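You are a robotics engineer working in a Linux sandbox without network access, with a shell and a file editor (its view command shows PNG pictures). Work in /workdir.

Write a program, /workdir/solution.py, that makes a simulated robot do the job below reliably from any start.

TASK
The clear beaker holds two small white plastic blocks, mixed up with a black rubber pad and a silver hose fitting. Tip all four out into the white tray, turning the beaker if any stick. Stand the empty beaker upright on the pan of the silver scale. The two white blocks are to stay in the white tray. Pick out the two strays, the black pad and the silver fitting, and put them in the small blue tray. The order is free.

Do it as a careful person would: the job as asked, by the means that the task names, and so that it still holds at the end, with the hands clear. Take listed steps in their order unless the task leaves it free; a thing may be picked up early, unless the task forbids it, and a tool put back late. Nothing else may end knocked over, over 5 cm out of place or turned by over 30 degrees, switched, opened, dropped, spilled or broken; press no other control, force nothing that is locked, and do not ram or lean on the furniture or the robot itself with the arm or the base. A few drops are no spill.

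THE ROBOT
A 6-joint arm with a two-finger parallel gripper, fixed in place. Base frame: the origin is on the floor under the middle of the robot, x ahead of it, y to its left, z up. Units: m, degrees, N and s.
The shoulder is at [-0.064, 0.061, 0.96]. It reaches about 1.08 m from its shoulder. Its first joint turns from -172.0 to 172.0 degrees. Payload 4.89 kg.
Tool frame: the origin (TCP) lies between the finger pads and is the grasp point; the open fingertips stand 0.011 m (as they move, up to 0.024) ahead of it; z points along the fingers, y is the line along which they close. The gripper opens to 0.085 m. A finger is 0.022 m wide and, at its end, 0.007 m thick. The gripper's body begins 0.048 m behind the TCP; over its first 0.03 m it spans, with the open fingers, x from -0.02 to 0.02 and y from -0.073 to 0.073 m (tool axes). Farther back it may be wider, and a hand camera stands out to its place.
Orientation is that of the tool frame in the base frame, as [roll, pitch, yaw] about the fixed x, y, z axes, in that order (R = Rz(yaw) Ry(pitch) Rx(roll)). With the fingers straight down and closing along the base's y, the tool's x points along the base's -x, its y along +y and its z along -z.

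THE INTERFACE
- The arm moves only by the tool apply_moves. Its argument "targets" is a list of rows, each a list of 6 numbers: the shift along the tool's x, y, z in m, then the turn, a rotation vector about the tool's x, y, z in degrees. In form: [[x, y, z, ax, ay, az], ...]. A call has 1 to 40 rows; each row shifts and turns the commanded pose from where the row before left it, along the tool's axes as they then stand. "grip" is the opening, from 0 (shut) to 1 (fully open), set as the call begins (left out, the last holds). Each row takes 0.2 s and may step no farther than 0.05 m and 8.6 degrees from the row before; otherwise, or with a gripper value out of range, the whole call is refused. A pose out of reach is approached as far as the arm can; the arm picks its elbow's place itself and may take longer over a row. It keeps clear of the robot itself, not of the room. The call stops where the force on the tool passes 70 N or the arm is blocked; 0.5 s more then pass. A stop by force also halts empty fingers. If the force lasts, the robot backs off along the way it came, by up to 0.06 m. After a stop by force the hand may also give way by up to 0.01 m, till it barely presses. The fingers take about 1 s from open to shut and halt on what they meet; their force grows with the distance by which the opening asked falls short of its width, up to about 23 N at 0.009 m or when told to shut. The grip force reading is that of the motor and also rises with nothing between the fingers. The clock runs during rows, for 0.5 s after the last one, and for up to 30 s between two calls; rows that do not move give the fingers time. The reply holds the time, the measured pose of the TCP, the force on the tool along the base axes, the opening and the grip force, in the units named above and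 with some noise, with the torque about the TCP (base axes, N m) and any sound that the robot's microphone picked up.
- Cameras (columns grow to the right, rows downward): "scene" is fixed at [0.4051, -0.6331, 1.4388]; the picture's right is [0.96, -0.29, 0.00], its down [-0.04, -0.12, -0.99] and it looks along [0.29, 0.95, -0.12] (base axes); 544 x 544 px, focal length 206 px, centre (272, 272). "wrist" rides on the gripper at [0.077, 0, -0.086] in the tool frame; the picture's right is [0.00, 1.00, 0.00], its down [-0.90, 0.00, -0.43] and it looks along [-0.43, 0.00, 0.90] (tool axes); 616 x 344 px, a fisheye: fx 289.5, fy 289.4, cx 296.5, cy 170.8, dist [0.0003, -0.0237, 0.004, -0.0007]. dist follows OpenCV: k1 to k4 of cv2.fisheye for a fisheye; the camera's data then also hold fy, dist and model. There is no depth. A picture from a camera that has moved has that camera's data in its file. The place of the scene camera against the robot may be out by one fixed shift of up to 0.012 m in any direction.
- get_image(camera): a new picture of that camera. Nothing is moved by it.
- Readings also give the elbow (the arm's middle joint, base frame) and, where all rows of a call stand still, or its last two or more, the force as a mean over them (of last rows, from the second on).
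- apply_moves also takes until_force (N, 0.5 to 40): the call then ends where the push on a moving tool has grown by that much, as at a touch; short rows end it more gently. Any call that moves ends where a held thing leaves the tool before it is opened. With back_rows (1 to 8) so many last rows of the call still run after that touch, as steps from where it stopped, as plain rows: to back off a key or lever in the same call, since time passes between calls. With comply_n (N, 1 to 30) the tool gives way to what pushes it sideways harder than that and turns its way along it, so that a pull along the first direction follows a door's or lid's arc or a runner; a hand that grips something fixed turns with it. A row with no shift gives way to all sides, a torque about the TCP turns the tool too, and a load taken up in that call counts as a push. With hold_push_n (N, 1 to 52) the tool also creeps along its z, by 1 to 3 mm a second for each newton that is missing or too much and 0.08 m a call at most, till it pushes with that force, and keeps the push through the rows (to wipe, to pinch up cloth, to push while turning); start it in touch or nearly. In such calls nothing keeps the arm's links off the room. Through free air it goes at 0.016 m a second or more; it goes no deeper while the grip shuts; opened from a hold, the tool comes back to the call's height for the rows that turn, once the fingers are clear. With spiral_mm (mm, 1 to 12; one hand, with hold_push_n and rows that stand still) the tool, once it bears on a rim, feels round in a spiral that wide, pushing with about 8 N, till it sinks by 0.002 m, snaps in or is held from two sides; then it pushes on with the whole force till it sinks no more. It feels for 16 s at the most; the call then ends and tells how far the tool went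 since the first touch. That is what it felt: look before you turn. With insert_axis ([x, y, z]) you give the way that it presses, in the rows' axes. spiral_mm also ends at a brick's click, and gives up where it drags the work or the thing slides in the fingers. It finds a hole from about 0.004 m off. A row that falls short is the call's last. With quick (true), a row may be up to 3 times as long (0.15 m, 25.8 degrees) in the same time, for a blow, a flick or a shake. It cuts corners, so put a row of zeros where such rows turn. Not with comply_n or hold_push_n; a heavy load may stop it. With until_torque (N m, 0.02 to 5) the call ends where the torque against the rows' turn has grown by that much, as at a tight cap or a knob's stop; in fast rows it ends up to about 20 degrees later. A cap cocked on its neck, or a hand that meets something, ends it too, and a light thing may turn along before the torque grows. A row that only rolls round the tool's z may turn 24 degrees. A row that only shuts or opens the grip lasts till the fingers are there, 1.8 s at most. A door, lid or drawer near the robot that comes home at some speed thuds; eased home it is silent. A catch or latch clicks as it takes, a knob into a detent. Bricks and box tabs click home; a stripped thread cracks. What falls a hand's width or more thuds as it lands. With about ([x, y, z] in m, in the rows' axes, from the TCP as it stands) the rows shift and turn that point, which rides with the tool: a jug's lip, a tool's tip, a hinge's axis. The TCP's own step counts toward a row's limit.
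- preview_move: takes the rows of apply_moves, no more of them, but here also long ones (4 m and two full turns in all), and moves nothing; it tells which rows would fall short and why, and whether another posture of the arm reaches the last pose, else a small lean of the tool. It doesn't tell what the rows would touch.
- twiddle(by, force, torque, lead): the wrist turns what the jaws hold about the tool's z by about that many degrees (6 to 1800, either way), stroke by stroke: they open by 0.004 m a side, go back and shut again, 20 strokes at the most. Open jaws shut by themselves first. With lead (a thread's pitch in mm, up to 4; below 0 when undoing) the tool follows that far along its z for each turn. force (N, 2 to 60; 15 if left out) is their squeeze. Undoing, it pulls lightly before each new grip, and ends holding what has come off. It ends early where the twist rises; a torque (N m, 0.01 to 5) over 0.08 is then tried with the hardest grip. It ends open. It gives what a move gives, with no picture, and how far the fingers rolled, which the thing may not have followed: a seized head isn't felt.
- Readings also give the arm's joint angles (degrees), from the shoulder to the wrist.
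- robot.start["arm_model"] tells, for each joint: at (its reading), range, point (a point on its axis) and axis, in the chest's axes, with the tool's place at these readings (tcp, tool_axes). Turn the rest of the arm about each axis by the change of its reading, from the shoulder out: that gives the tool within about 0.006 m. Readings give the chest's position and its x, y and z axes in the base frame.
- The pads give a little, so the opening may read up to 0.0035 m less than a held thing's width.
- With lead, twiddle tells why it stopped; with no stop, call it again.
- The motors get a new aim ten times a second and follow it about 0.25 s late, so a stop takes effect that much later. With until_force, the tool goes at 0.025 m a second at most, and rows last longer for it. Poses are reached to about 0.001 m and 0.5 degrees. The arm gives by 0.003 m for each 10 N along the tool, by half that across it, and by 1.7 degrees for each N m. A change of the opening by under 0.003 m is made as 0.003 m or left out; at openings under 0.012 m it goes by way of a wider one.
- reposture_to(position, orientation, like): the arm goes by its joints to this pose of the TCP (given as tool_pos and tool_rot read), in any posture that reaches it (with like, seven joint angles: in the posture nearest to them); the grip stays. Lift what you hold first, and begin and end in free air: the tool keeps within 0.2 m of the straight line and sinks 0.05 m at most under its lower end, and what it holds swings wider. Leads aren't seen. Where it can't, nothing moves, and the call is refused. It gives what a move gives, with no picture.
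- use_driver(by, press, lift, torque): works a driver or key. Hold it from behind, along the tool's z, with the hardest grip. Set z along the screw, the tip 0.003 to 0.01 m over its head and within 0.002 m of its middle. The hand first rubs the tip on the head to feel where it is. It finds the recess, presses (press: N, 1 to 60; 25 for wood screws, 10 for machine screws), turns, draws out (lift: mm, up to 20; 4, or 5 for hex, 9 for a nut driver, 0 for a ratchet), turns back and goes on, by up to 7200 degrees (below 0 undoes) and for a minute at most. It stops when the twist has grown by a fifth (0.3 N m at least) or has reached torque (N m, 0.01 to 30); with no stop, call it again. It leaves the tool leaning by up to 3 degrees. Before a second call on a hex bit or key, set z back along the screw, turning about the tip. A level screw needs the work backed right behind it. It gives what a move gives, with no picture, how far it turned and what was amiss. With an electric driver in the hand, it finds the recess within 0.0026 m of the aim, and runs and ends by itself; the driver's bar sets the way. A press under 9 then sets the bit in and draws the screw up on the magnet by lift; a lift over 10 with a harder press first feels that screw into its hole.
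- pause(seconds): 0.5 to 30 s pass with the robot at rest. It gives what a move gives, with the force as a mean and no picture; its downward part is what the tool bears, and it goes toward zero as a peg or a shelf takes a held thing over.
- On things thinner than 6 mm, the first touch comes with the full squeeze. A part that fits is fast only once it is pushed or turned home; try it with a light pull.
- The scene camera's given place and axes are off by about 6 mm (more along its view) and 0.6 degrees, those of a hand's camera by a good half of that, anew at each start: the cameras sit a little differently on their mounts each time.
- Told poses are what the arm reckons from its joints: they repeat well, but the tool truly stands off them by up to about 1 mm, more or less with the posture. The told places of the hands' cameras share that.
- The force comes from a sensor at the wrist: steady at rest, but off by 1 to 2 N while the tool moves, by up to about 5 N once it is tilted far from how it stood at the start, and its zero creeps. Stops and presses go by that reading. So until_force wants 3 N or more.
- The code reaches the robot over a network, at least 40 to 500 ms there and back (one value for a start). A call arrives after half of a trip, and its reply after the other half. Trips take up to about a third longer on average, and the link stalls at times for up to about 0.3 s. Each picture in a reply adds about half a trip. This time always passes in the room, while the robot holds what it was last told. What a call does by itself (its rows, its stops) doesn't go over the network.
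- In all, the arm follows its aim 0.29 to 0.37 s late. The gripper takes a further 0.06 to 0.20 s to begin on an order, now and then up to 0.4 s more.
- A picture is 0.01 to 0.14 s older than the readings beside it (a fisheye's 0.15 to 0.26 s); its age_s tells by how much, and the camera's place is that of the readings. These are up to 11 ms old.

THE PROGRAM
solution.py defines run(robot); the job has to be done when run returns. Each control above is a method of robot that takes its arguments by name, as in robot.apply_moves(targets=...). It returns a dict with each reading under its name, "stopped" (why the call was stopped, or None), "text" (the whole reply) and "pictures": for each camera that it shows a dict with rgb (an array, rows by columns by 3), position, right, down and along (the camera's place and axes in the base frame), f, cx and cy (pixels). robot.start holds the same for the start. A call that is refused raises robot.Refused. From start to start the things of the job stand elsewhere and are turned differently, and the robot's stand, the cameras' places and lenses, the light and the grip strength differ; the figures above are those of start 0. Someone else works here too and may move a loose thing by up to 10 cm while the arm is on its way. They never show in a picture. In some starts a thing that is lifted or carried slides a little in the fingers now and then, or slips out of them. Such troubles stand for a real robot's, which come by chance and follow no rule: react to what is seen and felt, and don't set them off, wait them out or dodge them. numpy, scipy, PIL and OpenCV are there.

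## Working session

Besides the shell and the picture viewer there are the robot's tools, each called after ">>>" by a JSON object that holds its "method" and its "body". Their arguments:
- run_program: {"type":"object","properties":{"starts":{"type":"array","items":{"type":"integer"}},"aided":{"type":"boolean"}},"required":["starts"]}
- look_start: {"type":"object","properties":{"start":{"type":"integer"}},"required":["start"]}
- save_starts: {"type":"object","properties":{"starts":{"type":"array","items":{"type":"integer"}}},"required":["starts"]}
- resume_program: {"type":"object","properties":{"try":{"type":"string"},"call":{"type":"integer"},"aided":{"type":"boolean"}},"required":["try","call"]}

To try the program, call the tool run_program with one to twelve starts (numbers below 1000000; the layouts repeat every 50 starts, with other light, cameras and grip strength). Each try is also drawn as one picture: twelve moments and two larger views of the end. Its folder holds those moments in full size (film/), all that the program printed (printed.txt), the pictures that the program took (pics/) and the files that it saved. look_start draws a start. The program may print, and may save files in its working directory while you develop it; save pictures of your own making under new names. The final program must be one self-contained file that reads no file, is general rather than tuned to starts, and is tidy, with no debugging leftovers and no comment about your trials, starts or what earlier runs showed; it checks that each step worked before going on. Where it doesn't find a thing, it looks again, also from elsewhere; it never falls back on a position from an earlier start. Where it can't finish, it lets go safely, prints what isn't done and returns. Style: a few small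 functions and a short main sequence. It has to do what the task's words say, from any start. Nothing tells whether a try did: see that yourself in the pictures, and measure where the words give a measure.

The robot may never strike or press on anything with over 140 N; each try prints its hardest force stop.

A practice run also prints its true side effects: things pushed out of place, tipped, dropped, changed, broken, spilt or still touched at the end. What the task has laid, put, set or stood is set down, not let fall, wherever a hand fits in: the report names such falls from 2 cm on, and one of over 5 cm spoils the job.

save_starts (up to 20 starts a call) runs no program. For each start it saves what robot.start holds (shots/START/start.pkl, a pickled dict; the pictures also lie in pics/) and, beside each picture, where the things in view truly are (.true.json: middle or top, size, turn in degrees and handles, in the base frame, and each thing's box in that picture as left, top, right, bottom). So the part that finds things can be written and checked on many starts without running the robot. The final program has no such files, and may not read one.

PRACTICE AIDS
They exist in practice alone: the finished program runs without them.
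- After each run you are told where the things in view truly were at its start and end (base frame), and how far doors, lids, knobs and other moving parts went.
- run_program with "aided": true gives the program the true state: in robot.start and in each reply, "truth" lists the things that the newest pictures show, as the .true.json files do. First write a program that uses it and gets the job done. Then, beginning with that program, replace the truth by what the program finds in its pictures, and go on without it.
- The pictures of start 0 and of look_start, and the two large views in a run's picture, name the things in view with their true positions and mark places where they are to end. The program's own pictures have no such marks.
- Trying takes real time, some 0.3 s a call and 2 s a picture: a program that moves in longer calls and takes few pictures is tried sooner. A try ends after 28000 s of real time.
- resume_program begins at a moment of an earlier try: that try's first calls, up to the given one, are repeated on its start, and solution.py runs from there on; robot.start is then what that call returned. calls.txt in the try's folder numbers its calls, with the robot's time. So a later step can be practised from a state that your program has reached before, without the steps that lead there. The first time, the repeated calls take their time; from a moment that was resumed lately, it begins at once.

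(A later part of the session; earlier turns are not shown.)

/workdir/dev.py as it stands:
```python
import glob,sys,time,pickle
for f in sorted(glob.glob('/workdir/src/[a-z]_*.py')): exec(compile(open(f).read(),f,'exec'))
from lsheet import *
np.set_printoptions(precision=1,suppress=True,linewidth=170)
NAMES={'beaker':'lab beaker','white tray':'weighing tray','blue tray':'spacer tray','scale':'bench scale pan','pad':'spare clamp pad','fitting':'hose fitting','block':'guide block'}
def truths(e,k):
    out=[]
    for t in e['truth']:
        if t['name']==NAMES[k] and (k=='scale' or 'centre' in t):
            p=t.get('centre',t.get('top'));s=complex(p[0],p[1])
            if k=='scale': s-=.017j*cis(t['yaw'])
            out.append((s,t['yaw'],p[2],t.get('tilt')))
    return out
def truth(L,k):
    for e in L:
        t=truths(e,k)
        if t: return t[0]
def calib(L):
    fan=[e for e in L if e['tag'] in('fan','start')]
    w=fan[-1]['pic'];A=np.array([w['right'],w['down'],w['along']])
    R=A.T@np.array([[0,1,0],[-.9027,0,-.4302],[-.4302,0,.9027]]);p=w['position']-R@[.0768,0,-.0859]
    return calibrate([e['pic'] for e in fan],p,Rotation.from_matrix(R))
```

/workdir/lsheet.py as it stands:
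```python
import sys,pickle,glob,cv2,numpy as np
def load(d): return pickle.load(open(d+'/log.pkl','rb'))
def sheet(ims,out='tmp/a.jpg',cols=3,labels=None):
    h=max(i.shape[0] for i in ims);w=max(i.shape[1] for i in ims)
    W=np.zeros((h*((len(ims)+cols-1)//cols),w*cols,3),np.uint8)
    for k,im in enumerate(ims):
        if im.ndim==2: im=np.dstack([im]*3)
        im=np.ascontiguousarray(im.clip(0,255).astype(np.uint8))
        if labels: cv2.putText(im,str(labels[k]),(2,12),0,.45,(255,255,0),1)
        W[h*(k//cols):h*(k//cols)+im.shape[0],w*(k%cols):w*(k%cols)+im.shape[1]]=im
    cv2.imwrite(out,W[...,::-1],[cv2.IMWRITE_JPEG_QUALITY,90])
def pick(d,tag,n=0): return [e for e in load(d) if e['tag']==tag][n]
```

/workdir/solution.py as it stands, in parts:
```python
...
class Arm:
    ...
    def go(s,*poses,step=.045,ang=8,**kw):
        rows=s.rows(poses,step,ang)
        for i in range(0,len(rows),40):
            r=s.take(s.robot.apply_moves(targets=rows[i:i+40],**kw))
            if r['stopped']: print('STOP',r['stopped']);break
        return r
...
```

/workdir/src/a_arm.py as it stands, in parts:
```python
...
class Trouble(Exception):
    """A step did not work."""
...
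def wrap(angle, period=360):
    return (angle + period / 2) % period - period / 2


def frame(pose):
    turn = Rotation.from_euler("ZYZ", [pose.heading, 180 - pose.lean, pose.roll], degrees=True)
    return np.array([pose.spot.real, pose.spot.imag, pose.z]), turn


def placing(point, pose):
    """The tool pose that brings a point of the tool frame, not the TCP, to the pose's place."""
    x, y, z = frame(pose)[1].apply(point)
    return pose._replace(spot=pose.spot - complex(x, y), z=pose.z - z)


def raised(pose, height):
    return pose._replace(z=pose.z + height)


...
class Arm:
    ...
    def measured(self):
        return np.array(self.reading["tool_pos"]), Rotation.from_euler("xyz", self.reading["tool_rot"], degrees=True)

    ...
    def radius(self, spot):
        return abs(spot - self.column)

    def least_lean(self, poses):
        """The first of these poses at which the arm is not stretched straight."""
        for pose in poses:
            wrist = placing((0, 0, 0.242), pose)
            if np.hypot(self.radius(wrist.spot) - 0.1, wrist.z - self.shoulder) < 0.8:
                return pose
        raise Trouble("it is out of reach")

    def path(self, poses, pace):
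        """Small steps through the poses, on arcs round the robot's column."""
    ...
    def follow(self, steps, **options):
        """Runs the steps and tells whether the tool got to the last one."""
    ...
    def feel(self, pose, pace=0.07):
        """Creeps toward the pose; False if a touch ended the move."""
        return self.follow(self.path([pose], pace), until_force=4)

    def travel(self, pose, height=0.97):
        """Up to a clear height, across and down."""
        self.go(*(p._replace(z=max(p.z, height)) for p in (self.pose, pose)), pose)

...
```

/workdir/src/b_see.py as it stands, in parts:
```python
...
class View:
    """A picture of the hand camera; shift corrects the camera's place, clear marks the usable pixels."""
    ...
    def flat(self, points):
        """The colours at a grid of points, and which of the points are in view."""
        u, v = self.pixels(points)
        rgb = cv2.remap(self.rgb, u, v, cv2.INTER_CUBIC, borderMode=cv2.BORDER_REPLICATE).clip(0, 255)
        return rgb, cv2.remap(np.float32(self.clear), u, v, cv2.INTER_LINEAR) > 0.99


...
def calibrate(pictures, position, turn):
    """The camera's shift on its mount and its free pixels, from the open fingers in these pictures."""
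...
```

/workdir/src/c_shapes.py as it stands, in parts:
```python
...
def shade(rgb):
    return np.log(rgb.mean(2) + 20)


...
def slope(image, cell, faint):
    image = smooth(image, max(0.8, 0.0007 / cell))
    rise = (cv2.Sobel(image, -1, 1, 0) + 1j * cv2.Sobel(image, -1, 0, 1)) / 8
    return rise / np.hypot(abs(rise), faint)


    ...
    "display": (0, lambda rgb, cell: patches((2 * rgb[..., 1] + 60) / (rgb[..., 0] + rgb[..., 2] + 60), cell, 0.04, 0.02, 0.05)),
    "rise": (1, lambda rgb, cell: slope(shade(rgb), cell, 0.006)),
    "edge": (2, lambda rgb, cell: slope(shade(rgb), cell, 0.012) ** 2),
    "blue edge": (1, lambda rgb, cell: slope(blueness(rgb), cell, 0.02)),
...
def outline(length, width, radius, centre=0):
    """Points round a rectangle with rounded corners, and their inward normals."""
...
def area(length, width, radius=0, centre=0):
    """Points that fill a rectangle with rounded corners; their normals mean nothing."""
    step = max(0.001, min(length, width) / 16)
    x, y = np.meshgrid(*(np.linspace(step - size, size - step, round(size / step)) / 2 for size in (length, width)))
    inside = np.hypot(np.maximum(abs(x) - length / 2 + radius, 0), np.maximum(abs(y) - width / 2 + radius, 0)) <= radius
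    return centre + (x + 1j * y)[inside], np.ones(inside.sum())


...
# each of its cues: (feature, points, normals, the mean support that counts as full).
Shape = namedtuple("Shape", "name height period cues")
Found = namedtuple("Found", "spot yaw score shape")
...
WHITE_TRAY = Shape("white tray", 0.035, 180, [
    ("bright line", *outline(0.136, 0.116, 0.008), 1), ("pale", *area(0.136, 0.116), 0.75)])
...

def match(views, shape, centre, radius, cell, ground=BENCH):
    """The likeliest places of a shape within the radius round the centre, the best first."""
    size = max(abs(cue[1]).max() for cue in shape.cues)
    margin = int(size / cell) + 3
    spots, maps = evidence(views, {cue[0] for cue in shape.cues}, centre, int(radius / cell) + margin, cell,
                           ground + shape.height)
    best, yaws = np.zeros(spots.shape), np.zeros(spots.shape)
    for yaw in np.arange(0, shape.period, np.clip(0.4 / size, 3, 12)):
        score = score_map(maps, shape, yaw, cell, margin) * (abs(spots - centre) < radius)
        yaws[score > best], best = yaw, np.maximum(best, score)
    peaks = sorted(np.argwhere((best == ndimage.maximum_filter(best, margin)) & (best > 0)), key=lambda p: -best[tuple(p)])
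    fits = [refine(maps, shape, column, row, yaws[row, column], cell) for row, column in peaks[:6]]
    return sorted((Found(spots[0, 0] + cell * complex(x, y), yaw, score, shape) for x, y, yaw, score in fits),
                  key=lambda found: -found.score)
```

```bash
cd /workdir && cat > src/d_parts.py <<'E'


# The small parts. A stray's x runs along its axis from the place where it is best gripped.
FITTING = [
    Shape("fitting", 0.007, 360, [("collar", *area(0.003, 0.012, 0, 0.01), 0.6), ("black", *area(0.01, 0.011, 0, 0.003), 0.8),
                                  ("dark edge", *outline(0.014, 0.0125, 0.001, 0.0045), 1)]),
    Shape("fitting", 0.023, 1, [("collar", *area(0.013, 0.013, 0.0065), 0.9)])]
PAD = [
    Shape("pad", 0.007, 360, [("black", *area(0.008, 0.013, 0.002), 1), ("dark edge", *outline(0.009, 0.014, 0.002), 1)]),
    Shape("pad", 0.009, 1, [("black", *area(0.013, 0.013, 0.0065), 0.9), ("dark edge", *outline(0.014, 0.014, 0.007), 1)])]
BLOCK = [
    Shape("block", 0.010, 180, [("bright edge", *outline(0.018, 0.016, 0.0005), 1), ("pale", *area(0.018, 0.016), 1)]),
    Shape("block", 0.017, 180, [("bright edge", *outline(0.017, 0.010, 0.0005), 1), ("pale", *area(0.017, 0.010), 1)])]
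FEATURES["bright edge"] = (1, lambda rgb, cell: slope(shade(rgb), cell, 0.005))
FEATURES["dark edge"] = (1, lambda rgb, cell: slope(-shade(rgb), cell, 0.04))
E
cat > t_parts.py <<'E'
from dev import *
ims=[];lab=[]
for s in (0,2,3,4,13,16,20,22):
    L=load(f'runs/006_start{s}');sh,clear=calib(L)
    e=[e for e in L if e['tag']=='tray_hi'][0]
    v=View(e['pic'],sh,clear);T=truths(e,'white tray')[0][0]
    print(s)
    for shapes in (FITTING,PAD,BLOCK):
        c=sorted([f for sh_ in shapes for f in match([v],sh_,T,.085,.0006,TRAY_FLOOR)],key=lambda f:-f.score)
        tr=truths(e,shapes[0].name)
        print('  ',shapes[0].name,[round(t[2],3) for t in tr],' '.join(f"{'LS'[shapes.index(f.shape) if 0 else int(f.shape is shapes[1])]}{f.score:.2f}/{min(abs(f.spot-t[0]) for t in tr)*1000:.0f}" for f in c[:6]))
E
time python t_parts.py
```

```text
0
   fitting [0.811] L0.88/1 S0.31/10 L0.00/36 L0.00/58 L0.00/63 L0.00/55
   pad [0.809] L0.93/9 S0.78/9 S0.75/35 L0.75/36 L0.21/71 S0.17/69
   block [0.809, 0.809] L0.95/1 L0.71/1 S0.69/58 S0.68/3 S0.67/62 S0.67/69
2
   fitting [0.811] L0.86/1 L0.28/18 S0.28/8 L0.00/105 L0.00/74 L0.00/32
   pad [0.809] L0.93/11 S0.90/11 S0.78/70 L0.75/70 L0.71/77 L0.58/80
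   block [0.813, 0.809] L0.97/2 S0.91/2 S0.87/4 S0.70/95 S0.70/90 S0.70/87
3
   fitting [0.811] L0.91/1 S0.29/10 L0.00/54 L0.00/50 L0.00/26 L0.00/55
   pad [0.819] S0.91/2 S0.79/43 L0.75/41 L0.70/43 L0.65/2 S0.64/41
   block [0.812, 0.813] S0.96/1 S0.91/2 L0.86/2 S0.71/139 S0.69/18 S0.68/120
4
   fitting [0.815] S1.00/0 S1.00/1 S1.00/1 S1.00/1 S1.00/1 S1.00/1
   pad [0.819] S0.81/2 L0.69/4 L0.09/142 L0.09/124 S0.08/142 S0.07/124
   block [0.809, 0.812] S0.85/1 L0.83/1 S0.71/41 S0.70/60 S0.70/49 L0.67/44
13
   fitting [0.811] L0.79/3 S0.32/10 L0.00/25 L0.00/38 L0.00/36 L0.00/90
   pad [0.814] L0.93/8 L0.75/25 S0.72/9 S0.68/25 S0.65/31 L0.50/92
   block [0.809, 0.813] L0.94/2 S0.93/2 S0.87/4 S0.75/29 S0.71/23 S0.70/40
16
   fitting [0.811] L0.84/1 S0.36/11 L0.00/76 L0.00/53 L0.00/32 L0.00/63
   pad [0.809] L0.91/11 S0.79/11 L0.65/85 S0.59/83 L0.43/117 S0.29/116
   block [0.812, 0.812] S0.96/0 S0.95/0 S0.75/59 S0.70/39 S0.70/26 S0.70/72
20
   fitting [0.811] L0.92/4 S0.32/13 L0.00/77 L0.00/68 L0.00/90 L0.00/81
   pad [0.809] L0.93/13 L0.77/56 S0.73/54 S0.68/13 L0.53/137 L0.52/51
   block [0.809, 0.809] L0.96/3 L0.95/3 S0.86/5 L0.74/23 S0.73/108 S0.73/5
22
   fitting [0.811] L0.87/1 S0.47/15 L0.00/62 L0.00/17 L0.00/90 L0.00/64
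   pad [0.809] L0.94/10 S0.93/10 L0.80/52 S0.58/49 L0.48/72 L0.46/61
   block [0.814, 0.809] S0.95/5 L0.93/1 S0.89/5 S0.81/40 S0.71/26 S0.71/127
real	0m18.893s
user	0m18.647s
sys	0m0.197s
```

```bash
cd /workdir && python - <<'E'
import re
s=open('src/c_shapes.py').read()
s=s.replace('''    "rise": (1, lambda rgb, cell: slope(shade(rgb), cell, 0.006)),
''','''    "bright edge": (1, lambda rgb, cell: slope(shade(rgb), cell, 0.005)),
    "dark edge": (1, lambda rgb, cell: slope(-shade(rgb), cell, 0.04)),
''')
s=s.replace('Shape = namedtuple("Shape", "name height period cues")','Shape = namedtuple("Shape", "name height period cues body", defaults=[None])')
open('src/c_shapes.py','w').write(s)
E
cat > src/d_parts.py <<'E'


# The small parts, lying and standing. The x of a lying stray runs along its axis.
ROUND = area(0.014, 0.014, 0.007)
FITTING = [
    Shape("fitting", 0.007, 360, [("collar", *area(0.003, 0.012, 0, 0.01), 0.6), ("black", *area(0.01, 0.011, 0, 0.003), 0.8),
                                  ("dark edge", *outline(0.014, 0.0125, 0.001, 0.0045), 1)], area(0.023, 0.015)[0]),
    Shape("fitting", 0.023, 1, [("collar", *area(0.013, 0.013, 0.0065), 1)], area(0.016, 0.016, 0.008)[0])]
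PAD = [
    Shape("pad", 0.006, 360, [("black", *area(0.008, 0.013, 0.002), 1), ("dark edge", *outline(0.009, 0.014, 0.002), 1),
                              ("edge", *outline(0.02, 0.004, 0.001, 0.0155), 0.6)],
          np.r_[area(0.01, 0.015, 0.002)[0], area(0.021, 0.004, 0, 0.015)[0]]),
    Shape("pad", 0.009, 1, [("black", *ROUND, 1.1), ("dark edge", *outline(0.014, 0.014, 0.007), 1.2)], area(0.015, 0.015, 0.0075)[0])]
BLOCK = [
    Shape("block", height, 180, [("bright edge", *outline(*size, 0.0005), 1), ("pale", *area(*size), 1)], area(*size)[0])
    for height, size in ((0.010, (0.018, 0.016)), (0.017, (0.017, 0.010)))]
INSIDE = 0.066 + 0.056j


def footprint(part):
    return part.spot + part.shape.body * cis(part.yaw)


def box_distance(points, half):
    """How far points lie outside a box round the origin; below 0 inside it."""
    x, y = abs(points.real) - half.real, abs(points.imag) - half.imag
    return np.hypot(np.maximum(x, 0), np.maximum(y, 0)) + np.minimum(np.maximum(x, y), 0)


def room_in(tray, points):
    return -box_distance((points - tray.spot) / cis(tray.yaw), INSIDE)


def parts_in(view, tray):
    """The fitting, the pad and the blocks, as far as they show in the white tray."""
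    parts = []
    for shapes, count, least in ((FITTING, 1, 0.35), (PAD, 1, 0.3), (BLOCK, 2, 0.55)):
        found = [f for shape in shapes for f in match([view], shape, tray.spot, 0.085, 0.0006, TRAY_FLOOR,
                                                      lambda spots: room_in(tray, spots) > 0.002)]
        for part in sorted(found, key=lambda f: -f.score):
            free = all(abs(footprint(other) - part.spot).min() > 0.002 for other in parts)
            if count and part.score > least and free and room_in(tray, footprint(part)).min() > -0.004:
                parts.append(part)
                count -= 1
    return parts


# ---------------------------------------------------------------- choosing a grip

Grip = namedtuple("Grip", "merit spot angle width opening")


def grips(part, obstacles):
    """Ways to pinch a part from above; the merit is about the room that the fingers have."""
    body = footprint(part) - part.spot
    for angle in part.yaw + np.arange(0, 180, 6):
        own, others = body / cis(angle), (obstacles - part.spot) / cis(angle)
        skew = abs(np.sin(np.radians(2 * (angle - part.yaw)))) if part.shape.period > 1 else 0
        for aside in np.linspace(-0.012, 0.012, 17):
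            between, held = (own.real[abs(own.imag - aside) < reach] for reach in (0.0125, 0.005))
            if not len(held) or np.ptp(held) < max(0.011, 0.9 * np.ptp(between)):
                continue
            middle, width = complex((between.min() + between.max()) / 2, aside), np.ptp(between)
            for gap in (0.002, 0.003, 0.0045):
                room = box_distance(others - middle, complex(width / 2 + gap + 0.007, 0.011)).min(initial=1)
                merit = min(room, gap) + 0.1 * min(room, 0.01) - 0.1 * abs(aside) - 0.15 * (width - 0.014) - 0.002 * skew
                yield Grip(merit, part.spot + middle * cis(angle), angle, width, width + 2 * gap)


def obstacles_for(part, parts, tray):
    walls = tray.spot + outline(2 * INSIDE.real - 0.002, 2 * INSIDE.imag - 0.002, 0.004)[0] * cis(tray.yaw)
    return np.concatenate([walls, *(footprint(other) for other in parts if other is not part)])
E
python - <<'E'
s=open('/workdir/src/c_shapes.py').read()
s=s.replace("def match(views, shape, centre, radius, cell, ground=BENCH):","def match(views, shape, centre, radius, cell, ground=BENCH, allowed=lambda spots: True):")
s=s.replace("""    best, yaws = np.zeros(spots.shape), np.zeros(spots.shape)
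""","""    best, yaws, within = np.zeros(spots.shape), np.zeros(spots.shape), (abs(spots - centre) < radius) & allowed(spots)
""").replace("margin) * (abs(spots - centre) < radius)","margin) * within")
open('/workdir/src/c_shapes.py','w').write(s)
E
cat >> dev.py <<'E'
def draw_parts(v,tray,parts,gs=(),cell=.0004,half=.08,z=.811):
    n=int(half/cell);st=np.arange(-n,n+1)*cell
    S=tray.spot+(st[None]+1j*st[:,None])*cis(tray.yaw)
    im=np.ascontiguousarray(v.flat(np.dstack([S.real,S.imag,np.full(S.shape,z)]))[0].astype(np.uint8))
    def px(p):
        q=(np.atleast_1d(p)-tray.spot)/cis(tray.yaw)/cell;return np.int32(np.c_[q.real+n,q.imag+n].round())
    for p in parts:
        col={'fitting':(0,0,255),'pad':(255,0,0),'block':(0,160,0)}[p.shape.name]
        cv2.polylines(im,[cv2.convexHull(px(footprint(p)))],True,col,1)
        cv2.putText(im,f'{p.score:.2f}',tuple(int(x) for x in px(p.spot)[0]+[15,-15]),0,.4,col,1)
    for g in gs:
        for s in(-1,1):
            c=g.spot+cis(g.angle)*(s*(g.opening/2+np.array([0,.007,.007,0]))+.011j*np.array([1,1,-1,-1]))
            cv2.polylines(im,[px(c)],True,(200,0,200),1)
        cv2.putText(im,f'{g.merit*1000:.1f}',tuple(int(x) for x in px(g.spot)[0]+[-30,40]),0,.45,(200,0,200),1)
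    return im
E
cat > t_parts.py <<'E'
from dev import *
ims=[];lab=[]
for s in (0,2,3,4,13,16,20,22):
    L=load(f'runs/006_start{s}');sh,clear=calib(L)
    e=[e for e in L if e['tag']=='tray_hi'][0]
    v=View(e['pic'],sh,clear);T=truths(e,'white tray')[0][0]
    tray=match([v],WHITE_TRAY,T,.1,.001)[0]
    parts=parts_in(v,tray)
    gs=[max(grips(p,obstacles_for(p,parts,tray)),key=lambda g:g.merit) for p in parts if p.shape.name!='block']
    ims.append(draw_parts(v,tray,parts,gs));lab.append(s)
sheet(ims,'tmp/a.jpg',4,lab)
E
time python t_parts.py
```

```text
real	0m32.057s
user	0m31.247s
sys	0m0.358s
```

View /workdir/tmp/a.jpg

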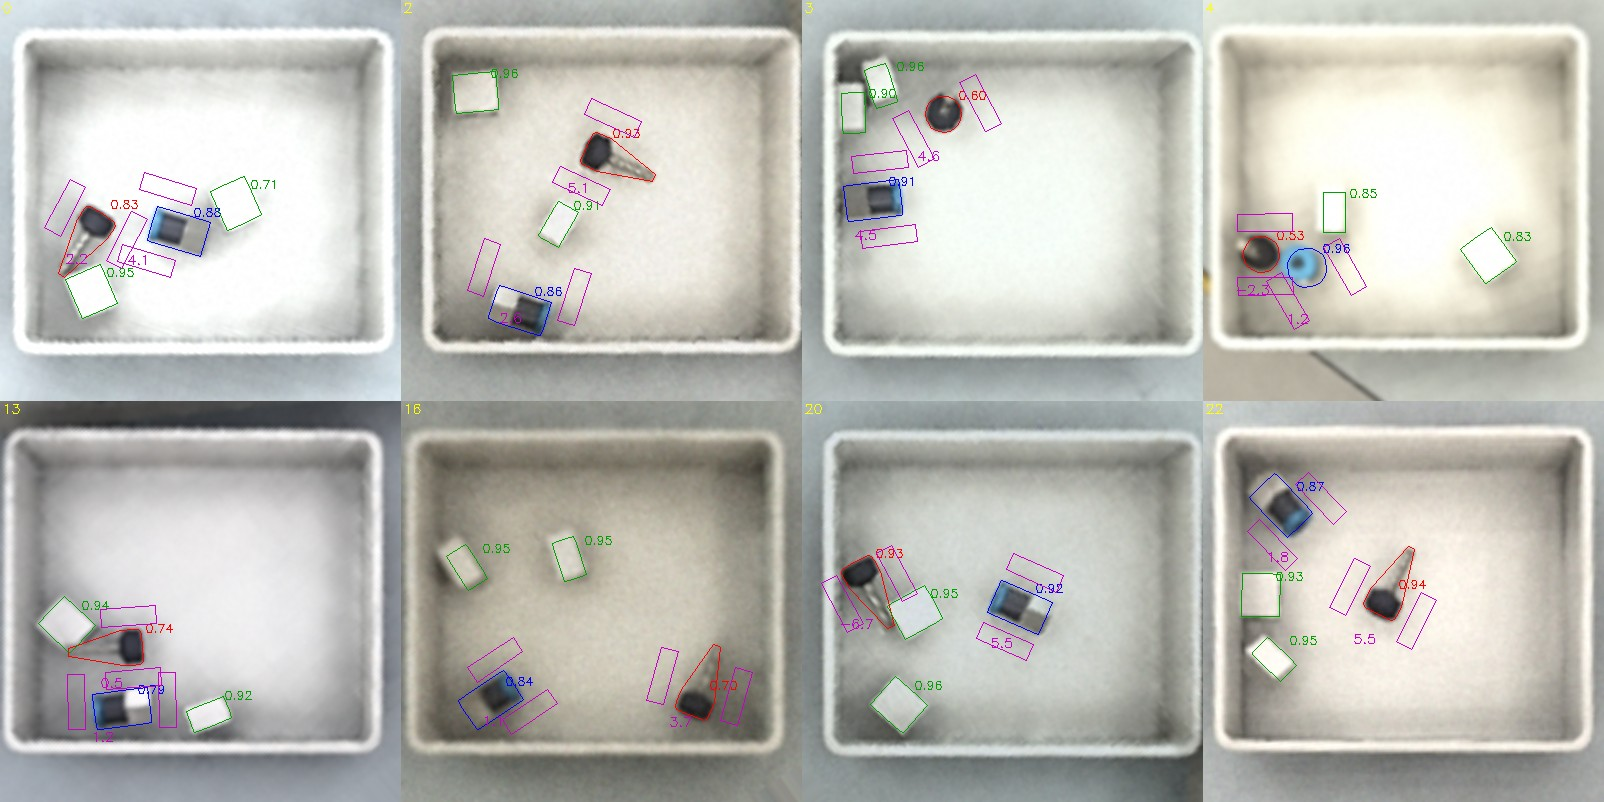

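```bash
cd /workdir && cat > src/e_eye.py <<'E'


# ---------------------------------------------------------------- finding things

# A viewpoint: the camera's height over the thing, the tool's roll and least lean, and how far the thing is to the side.
Viewpoint = namedtuple("Viewpoint", "height roll lean aside", defaults=(0, 0, 0))
SURE = 0.45


class Eye:
    """Looks with the hand camera and keeps where the things were last seen."""

    def __init__(self, arm):
        self.arm, self.places = arm, {}
        self.shift = self.clear = None

    def view(self):
        picture, clear = self.arm.picture(), self.clear.copy()
        if self.arm.width < OPEN - 0.005:
            clear[185:] = False
        if 0.05 < self.arm.width < OPEN - 0.005:
            clear[:, round(picture["cx"]) - 100:round(picture["cx"]) + 100] = False
        return View(picture, self.shift, clear)

    def sweep(self, bearings):
        """Pictures of the room in front of the robot, from high up."""
        arm, pictures = self.arm, []
        arm.grip(OPEN)
        for bearing in sorted(bearings, reverse=bool(arm.bearing(arm.pose.spot) > np.mean(bearings))):
            arm.travel(Pose(arm.column + 0.45 * cis(bearing), BENCH + 0.4, bearing, 5), BENCH + 0.3)
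            pictures.append(arm.picture())
        if self.shift is None:
            self.shift, self.clear = calibrate(pictures, *arm.measured())
        return [View(picture, self.shift, self.clear) for picture in pictures]

    def look(self, spot, z, viewpoint):
        def pose(lean):
            heading = self.arm.bearing(spot) + (10 if viewpoint.roll else 0)
            ahead = viewpoint.height * np.tan(np.radians(lean + 15 * np.cos(np.radians(viewpoint.roll))))
            camera = spot - (ahead + 1j * viewpoint.aside) * cis(heading)
            return placing(CAMERA, Pose(camera, z + viewpoint.height, heading, lean, viewpoint.roll))
        self.arm.travel(self.arm.least_lean(map(pose, range(viewpoint.lean, 56, 5))))
        return self.view()

    def locate(self, shape, viewpoints, ground=BENCH):
        """Where a thing is now: looks where it was, then from the other viewpoints, and follows it if it has moved."""
        for viewpoint in viewpoints:
            for _ in range(3):
                guess = self.places[shape.name].spot
                self.last = self.look(guess, ground + shape.height, viewpoint)
                found = match([self.last], shape, guess, 0.13, 0.0015, ground)
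                if not found or found[0].score < SURE * 0.6:
                    break
                self.places[shape.name] = found[0]
                if abs(found[0].spot - guess) < 0.025:
                    if found[0].score > SURE:
                        return found[0]
                    break
        raise Trouble(f"the {shape.name} is not where it was")

    def survey(self, shapes):
        """Finds the shapes in a sweep, and makes sure of each from close by."""
        views = self.sweep(range(-75, 76, 25))
        for shape in shapes:
            for guess in match(views, shape, self.arm.column, 1.1, 0.003)[:3]:
                self.places[shape.name] = guess
                try:
                    self.locate(shape, [Viewpoint(0.3)])
                    break
                except Trouble:
                    del self.places[shape.name]
            else:
                raise Trouble(f"the {shape.name} was not found")
E
cat > src/f_beaker.py <<'E'


# ---------------------------------------------------------------- the beaker

SLANT = 55  # the tool's lean while it holds the beaker upright
FREE_HAND = [Viewpoint(0.3), Viewpoint(0.38), Viewpoint(0.3, aside=0.1)]
PAST_BEAKER = [Viewpoint(0.27, aside=0.21), Viewpoint(0.27, aside=-0.21)]


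def on_beaker(ahead, height):
    """A point of the held beaker, given from the middle of its base, in the tool frame."""
    return frame(Pose(0j, 0, 0, SLANT))[1].inv().apply([ahead + 0.004, 0, height - 0.066])


def beaker_at(arm, spot, z):
    """The pose that holds the beaker upright there, turned aside as far as the elbow needs."""
    for heading in arm.bearing(spot) - np.arange(15, 101, 5):
        if arm.radius(spot - 0.248 * cis(heading)) > 0.335:
            break
    return placing(on_beaker(0, 0), Pose(spot, z, heading, SLANT))


def take_beaker(arm, eye, ground):
    arm.grip(OPEN)
    spot = eye.locate(BEAKER, [Viewpoint(0.16), Viewpoint(0.25), Viewpoint(0.25, aside=0.1)], ground).spot
    hold = beaker_at(arm, spot, ground)
    before = placing((0, 0, 0.05), hold)
    arm.go(Pose(spot - 0.05 * cis(hold.heading), ground + 0.135, hold.heading, 30), before)
    if not arm.feel(hold, 0.12):
        arm.go(before)
        raise Trouble("a finger touched something beside the beaker")
    arm.grip(0)
    if not 0.06 < arm.width < 0.076:
        raise Trouble("the fingers missed the beaker")
    arm.go(raised(hold, 0.085), pace=0.5)


def stand_beaker(arm, spot, ground):
    """Lowers the beaker till it touches, however it has slid in the fingers, and lets go."""
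    down = beaker_at(arm, spot, ground)
    arm.travel(raised(down, 0.06), 0)
    if arm.feel(raised(down, -0.028), 0.08):
        raise Trouble("the beaker did not touch down")
    arm.grip(OPEN)
    back = placing((0, 0, 0.06), arm.pose)
    arm.go(back, raised(back, 0.08)._replace(lean=30))


def pour(arm, eye, steepest):
    """Tips the beaker over its far lip, with the lip as low in the white tray as the rim allows."""
    spot = eye.locate(WHITE_TRAY, PAST_BEAKER).spot
    heading = arm.bearing(spot) - 105

    def tipped(tilt, lift=0.0):
        z = max(0.063 + 0.095 * cis(tilt).real, 0.018, 0.018 + 0.0018 * (tilt - 120))
        ahead = np.interp(tilt, [105, 135], [-0.005, -0.02])
        return placing(on_beaker(0.035, 0.095), Pose(spot + ahead * cis(heading), BENCH + z + lift, heading, SLANT - tilt))
    arm.go(tipped(SLANT, 0.02))
    arm.go(*map(tipped, (70, 85, 100)), pace=0.6)
    arm.go(*map(tipped, range(105, steepest + 1, 5)), pace=0.06)
    arm.go(tipped(steepest, 0.03), tipped(105, 0.06), tipped(80, 0.05), tipped(SLANT, 0.07))


def empty_beaker(arm, eye):
    take_beaker(arm, eye, BENCH)
    pour(arm, eye, 135)
    scale = eye.locate(SCALE, PAST_BEAKER)
    pan = scale.spot + 0.017j * cis(scale.yaw)
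    stand_beaker(arm, pan, PAN)
    eye.places["beaker"] = eye.places["beaker"]._replace(spot=pan)
    eye.locate(BEAKER, [Viewpoint(0.16), Viewpoint(0.25)], PAN)
E
cat > src/g_strays.py <<'E'


# ---------------------------------------------------------------- the strays

TIP = 0.0235  # how far the nearly shut fingertips stand ahead of the TCP
OVERHEAD = [Viewpoint(0.18, 180, 15), Viewpoint(0.24, 180, 25), Viewpoint(0.32)]
OVER_BLUE = [Viewpoint(0.2, 180, 20), Viewpoint(0.28, 180, 20)]


def pointing_down(arm, eye, spot, angle, height):
    """The fingertips at a height over the spot, closing along the angle, the camera toward the bench's free front."""
    heading = arm.bearing(spot)
    away = heading + np.clip(wrap(eye.places["scale"].yaw + 90 - heading), -60, 60)
    roll = heading - away + wrap(away - angle - 90, 180)
    return arm.least_lean(placing((0, 0, TIP), Pose(spot, height, heading, lean, roll)) for lean in range(0, 31, 3))


def pick(arm, eye, grip, floor):
    low = pointing_down(arm, eye, grip.spot, grip.angle, floor + 0.0015)
    arm.travel(raised(low, 0.05), 0.93)
    arm.grip(grip.opening)
    arm.go(raised(low, 0.034), pace=0.5)
    if not arm.feel(low) and arm.pose.z > low.z + 0.003:
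        arm.go(raised(low, 0.05))
        return False
    arm.grip(0)
    held = max(0.006, grip.width - 0.007) < arm.width < grip.width + 0.002
    if not held:
        arm.grip(arm.width + 0.006)
    arm.go(raised(low, 0.05), pace=0.4)
    return held and arm.width > 0.006


def drag_free(arm, eye, part, parts, tray):
    """Lays the shut fingertips on a part that has no room round it, and slides it toward free floor."""
    obstacles, body = obstacles_for(part, parts, tray), footprint(part)

    def worth(angle):
        room = [abs(body[::7, None] + k * cis(angle) - obstacles[::3]).min() + min(0, room_in(tray, body + k * cis(angle)).min())
                for k in (0.01, 0.02, 0.03)]
        return np.mean(room) + 0.008 * abs(cis(angle - part.yaw).real) * (part.shape.period > 1)
    way = cis(max(part.yaw + np.arange(0, 360, 15), key=worth))
    spot = (part.spot - tray.spot) / cis(tray.yaw)
    limit = INSIDE - (0.011 + 0.014j)
    spot = tray.spot + complex(np.clip(spot.real, -limit.real, limit.real), np.clip(spot.imag, -limit.imag, limit.imag)) * cis(tray.yaw)
    low = pointing_down(arm, eye, spot, tray.yaw, TRAY_FLOOR + 0.003)
    arm.travel(raised(low, 0.05), 0.93)
    arm.grip(0)
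    arm.go(raised(low, 0.034), pace=0.5)
    arm.feel(low)
    arm.follow(arm.path([arm.pose._replace(spot=arm.pose.spot + 0.03 * way)], 0.06), hold_push_n=3)
    arm.go(raised(arm.pose, 0.05))


def deliver(arm, eye, slot):
    tray = eye.locate(BLUE_TRAY, OVER_BLUE)
    along = 1j * cis(tray.yaw)
    outward = np.sign((along / cis(arm.bearing(tray.spot))).real)
    spot = tray.spot + slot * outward * along

    def pose(lean):
        z = TRAY_FLOOR + 0.0015 + (cis(-lean) * (0.0085 + 0.011j)).real
        return placing((0, 0, TIP - 0.0085), Pose(spot, z, arm.bearing(spot) + 10, lean, 180))
    low = arm.least_lean(map(pose, range(20, 56, 5)))
    arm.go(raised(low, 0.035))
    arm.feel(low)
    arm.grip(arm.width + 0.012)
    arm.go(placing((0, 0, 0.05), arm.pose), pace=0.5)
    arm.grip(OPEN)


def sort_strays(arm, eye):
    slots = [0.02, -0.02]
    for _ in range(8):
        arm.grip(OPEN)
        tray = eye.locate(WHITE_TRAY, OVERHEAD)
        parts = parts_in(eye.last, tray)
        choices = [(grip, part) for part in parts if part.shape.name != "block"
                   for grip in grips(part, obstacles_for(part, parts, tray))]
        if not choices:
            break
        grip, part = max(choices, key=lambda choice: choice[0].merit)
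        if grip.merit < 0.0005:
            drag_free(arm, eye, part, parts, tray)
        elif pick(arm, eye, grip, TRAY_FLOOR):
            deliver(arm, eye, slots.pop(0) if slots else 0)
            eye.locate(BLUE_TRAY, OVER_BLUE)
E
cat > src/h_main.py <<'E'


def run(robot):
    arm = Arm(robot)
    eye = Eye(arm)
    try:
        eye.survey([BLUE_TRAY, SCALE, WHITE_TRAY, BEAKER])
        empty_beaker(arm, eye)
        sort_strays(arm, eye)
    except Trouble as trouble:
        print("Not done:", trouble)
    arm.go(raised(arm.pose, 0.1))
E
cat > harness.py <<'E'


# ======== dev harness (not part of the final program)
import pickle, sys, traceback
LOG=[];EV=[]
NAMES={'beaker':'lab beaker','white tray':'weighing tray','blue tray':'spacer tray','scale':'bench scale pan','pad':'spare clamp pad','fitting':'hose fitting','block':'guide block'}
TRUE={}
def chain():
    f=sys._getframe(2);o=[]
    while f and f.f_code.co_name!='run':
        n=f.f_code.co_name
        if n[0] not in '<_': o.append(n)
        f=f.f_back
    return '/'.join(o[::-1])
def _note(r):
    for k,n in NAMES.items():
        for t in r.get('truth',[]):
            if t['name']==n and (k=='scale' or 'centre' in t):
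                p=t.get('centre',t.get('top'));s=complex(p[0],p[1])
                if k=='scale': s-=.017j*cis(t['yaw'])
                TRUE[k]=(s,t['yaw'])
class _Robot:
    def __init__(s,r): s.r=r;s.start=r.start;s.Refused=r.Refused;s.last=r.start;s.n=0;_note(r.start)
    def apply_moves(s,**k):
        r=s.last=s.r.apply_moves(**k);s.n+=1
        EV.append(dict(kind='move',n=s.n,at=chain(),rows=len(k['targets']),opt={a:b for a,b in k.items() if a!='targets'},text=r['text'] if r['stopped'] or 'sound' in r['text'] else '',
            **{a:r[a] for a in('t','stopped','tool_pos','tool_rot','width','ft_force','joint angles')}))
        return r
    def get_image(s,camera):
        r=s.r.get_image(camera=camera);_note(r);s.n+=1;at=chain()
        LOG.append(dict(tag='fan' if 'sweep' in at else at,n=s.n,pic=r['pictures'][camera],truth=r.get('truth',[]),p=np.array(s.last['tool_pos']),
            R=Rotation.from_euler('xyz',s.last['tool_rot'],degrees=True).as_matrix(),width=s.last['width'],t=s.last['t']))
        return r
    def __getattr__(s,a): return getattr(s.r,a)
def _spy(name):
    f=globals()[name]
    def _g(*a,**k):
        e=dict(kind=name,at=chain(),pic=len(LOG)-1,args=[x for x in a if isinstance(x,(Grip,Found,float,int,complex,str))]);EV.append(e)
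        try: e['out']=out=f(*a,**k)
        except Trouble as t: e['out']='Trouble '+str(t);raise
        return out
    globals()[name]=_g
_match=match
def match(views,shape,centre,radius,*a,**k):
    out=_match(views,shape,centre,radius,*a,**k)
    if shape.name in('beaker','white tray','blue tray','scale'):
        T=TRUE.get(shape.name);e=dict(kind='match',name=shape.name,at=chain(),pic=len(LOG)-1,nviews=len(views),out=[f[:3] for f in out],true=T,centre=centre,args=a[:2]);EV.append(e)
        if ASSIST and T and (not out or abs(out[0].spot-T[0])>(.03 if len(views)>1 else .008) or (len(views)==1 and out[0].score<SURE)):
            e['assisted']=True;out=[Found(*T,.9,shape)]+out
    return out
for _n in('parts_in','pick','drag_free','deliver','take_beaker','pour','stand_beaker','calibrate','slide_in_hand','find_lost','set_into','count_in_blue'):
    if _n in globals(): _spy(_n)
_run=run
def run(robot):
    try: _run(_Robot(robot))
    except Exception: traceback.print_exc(file=sys.stdout)
    finally:
        def plain(x):
            if isinstance(x,Found): return ('Found',*x[:3],x.shape.name,x.shape.height)
            if isinstance(x,Grip): return ('Grip',*x)
            if isinstance(x,dict): return {k:plain(v) for k,v in x.items()}
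            if isinstance(x,(list,tuple)): return [plain(v) for v in x]
            return x
        pickle.dump(LOG,open('log.pkl','wb'));pickle.dump(plain(EV),open('ev.pkl','wb'))
E
cat > build.sh <<'E'
#!/bin/bash
# build.sh final | dev | assist
cd /workdir; cat src/[a-z]_*.py > solution.py
[ "$1" = dev ] && { echo "ASSIST=False" >> solution.py; cat harness.py >> solution.py; }
[ "$1" = assist ] && { echo "ASSIST=True" >> solution.py; cat harness.py >> solution.py; }
python -c "import solution" && wc -l solution.py
E
chmod +x build.sh && ./build.sh assist
```

```text
719 solution.py
```

>>> {"method": "run_program", "body": {"starts": [0,20], "aided": true}}

```text
start 0: the program ran to its end; ended at 430 s after 154 calls; force stops 0; side effects: none; picture: runs/007_start0/film.png
truly, at the start (base frame, m): lab beaker middle [0.37, 0.375, 0.847], turned 14.0 degrees; weighing tray middle [0.636, 0.187, 0.817], turned -90.0 degrees; bench scale pan top [0.528, 0.57, 0.818], turned -45.0 degrees; weighing tray top [0.636, 0.187, 0.804], turned -90.0 degrees; spacer tray middle [0.871, -0.007, 0.807], turned -43.0 degrees; parts bin middle [-0.092, 0.785, 1.093], turned 135.0 degrees
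truly, at the end (base frame, m): lab beaker middle [0.529, 0.568, 0.865], turned 50.0 degrees; weighing tray middle [0.636, 0.187, 0.817], turned -90.0 degrees; bench scale pan top [0.528, 0.57, 0.818], turned -45.0 degrees; guide block middle [0.634, 0.154, 0.813], turned 144.0 degrees; weighing tray top [0.636, 0.187, 0.804], turned -90.0 degrees; guide block middle [0.678, 0.173, 0.813], turned -37.0 degrees; spacer tray middle [0.871, -0.007, 0.807], turned -43.0 degrees; hose fitting middle [0.676, 0.15, 0.811], turned -100.0 degrees; tester power switch middle [0.8, 0.303, 0.864], turned to 60.0 degrees (shut 0.0, open 60.0); print button middle [0.743, 0.4, 0.89], slid to -0.0 (shut 0.0, open 0.004); start button middle [0.925, 0.143, 0.86], slid to -0.0 (shut 0.0, open 0.004); printer switch middle [0.708, 0.446, 0.895], turned to 60.0 degrees (shut 0.0, open 60.0); emergency stop button middle [0.965, 0.194, 0.878], slid to 0.0 (shut 0.0, open 0.008); label roll middle [0.79, 0.486, 0.833], turned 135.0 degrees; bench scale tare button middle [0.493, 0.457, 0.819], slid to -0.0 (shut 0.0, open 0.002); plug-in relay middle [1.061, 0.007, 0.81], turned 135.0 degrees
truly, parts that move: bench scale tare button slides from 0 (shut) to 2 (open) mm: -0 at the start, -0 to -0 on the way, -0 at the end; emergency stop button slides from 0 (shut) to 8 (open) mm: 0 at the start, 0 to 0 on the way, 0 at the end; tester power switch turns from 0 (shut) to 60 (open) degrees: 60 at the start, 60 to 60 on the way, 60 at the end; start button slides from 0 (shut) to 4 (open) mm: -0 at the start, -0 to -0 on the way, -0 at the end; reset button slides from 0 (shut) to 4 (open) mm: -0 at the start, -0 to -0 on the way, -0 at the end; mode dial turns from 0 (shut) to 120 (open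) degrees: 0 at the start, 0 to 0 on the way, 0 at the end; alcohol dispenser dish slides from 0 (shut) to 12 (open) mm: -0 at the start, -0 to -0 on the way, -0 at the end; printer switch turns from 0 (shut) to 60 (open) degrees: 60 at the start, 60 to 60 on the way, 60 at the end

start 20: the program ran to its end; ended at 321 s after 124 calls; force stops 0; side effects: none; picture: runs/007_start20/film.png
truly, at the start (base frame, m): lab beaker middle [0.309, 0.28, 0.847], turned 110.0 degrees; weighing tray middle [0.797, 0.019, 0.817], turned -140.0 degrees; bench scale pan top [0.489, 0.532, 0.818], turned -45.0 degrees; guide block middle [0.318, 0.271, 0.809], turned 110.0 degrees; weighing tray top [0.797, 0.019, 0.804], turned -140.0 degrees; guide block middle [0.294, 0.272, 0.809], turned 110.0 degrees; spare clamp pad middle [0.288, 0.288, 0.819], turned 110.0 degrees; spacer tray middle [0.722, -0.125, 0.807], turned -163.0 degrees; hose fitting middle [0.312, 0.295, 0.815], turned 110.0 degrees; bench scale tare button middle [0.455, 0.419, 0.819], slid to -0.0 (shut 0.0, open 0.002); print button middle [0.708, 0.364, 0.89], slid to -0.0 (shut 0.0, open 0.004); tester power switch middle [0.765, 0.267, 0.864], turned to 60.0 degrees (shut 0.0, open 60.0)
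truly, at the end (base frame, m): lab beaker middle [0.49, 0.528, 0.865], turned 162.0 degrees; weighing tray middle [0.796, 0.018, 0.817], turned -141.0 degrees; bench scale pan top [0.489, 0.532, 0.818], turned -45.0 degrees; guide block middle [0.801, 0.006, 0.812], turned 101.0 degrees; weighing tray top [0.796, 0.018, 0.804], turned -141.0 degrees; guide block middle [0.776, 0.004, 0.809], turned 26.0 degrees; spare clamp pad middle [0.733, -0.144, 0.809], turned 172.0 degrees; spacer tray middle [0.721, -0.128, 0.807], turned -163.0 degrees; hose fitting middle [0.706, -0.109, 0.811], turned -88.0 degrees; reset button middle [0.849, 0.148, 0.86], slid to -0.0 (shut 0.0, open 0.004); start button middle [0.89, 0.107, 0.86], slid to -0.0 (shut 0.0, open 0.004); mode dial middle [0.813, 0.219, 0.864], turned to 0.0 degrees (shut 0.0, open 120.0); emergency stop button middle [0.93, 0.159, 0.878], slid to 0.0 (shut 0.0, open 0.008); tester power switch middle [0.765, 0.267, 0.864], turned to 60.0 degrees (shut 0.0, open 60.0); plug-in relay middle [1.025, -0.028, 0.81], turned 135.0 degrees; relay tray middle [1.054, -0.035, 0.809], turned 135.0 degrees
truly, parts that move: bench scale tare button slides from 0 (shut) to 2 (open) mm: -0 at the start, -0 to -0 on the way, -0 at the end; print button slides from 0 (shut) to 4 (open) mm: -0 at the start, -0 to -0 on the way, -0 at the end; tester power switch turns from 0 (shut) to 60 (open) degrees: 60 at the start, 60 to 60 on the way, 60 at the end; printer switch turns from 0 (shut) to 60 (open) degrees: 60 at the start, 60 to 60 on the way, 60 at the end; emergency stop button slides from 0 (shut) to 8 (open) mm: 0 at the start, 0 to 0 on the way, 0 at the end; start button slides from 0 (shut) to 4 (open) mm: -0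 at the start, -0 to -0 on the way, -0 at the end; reset button slides from 0 (shut) to 4 (open) mm: -0 at the start, -0 to -0 on the way, -0 at the end; mode dial turns from 0 (shut) to 120 (open) degrees: 0 at the start, 0 to 0 on the way, 0 at the end
```

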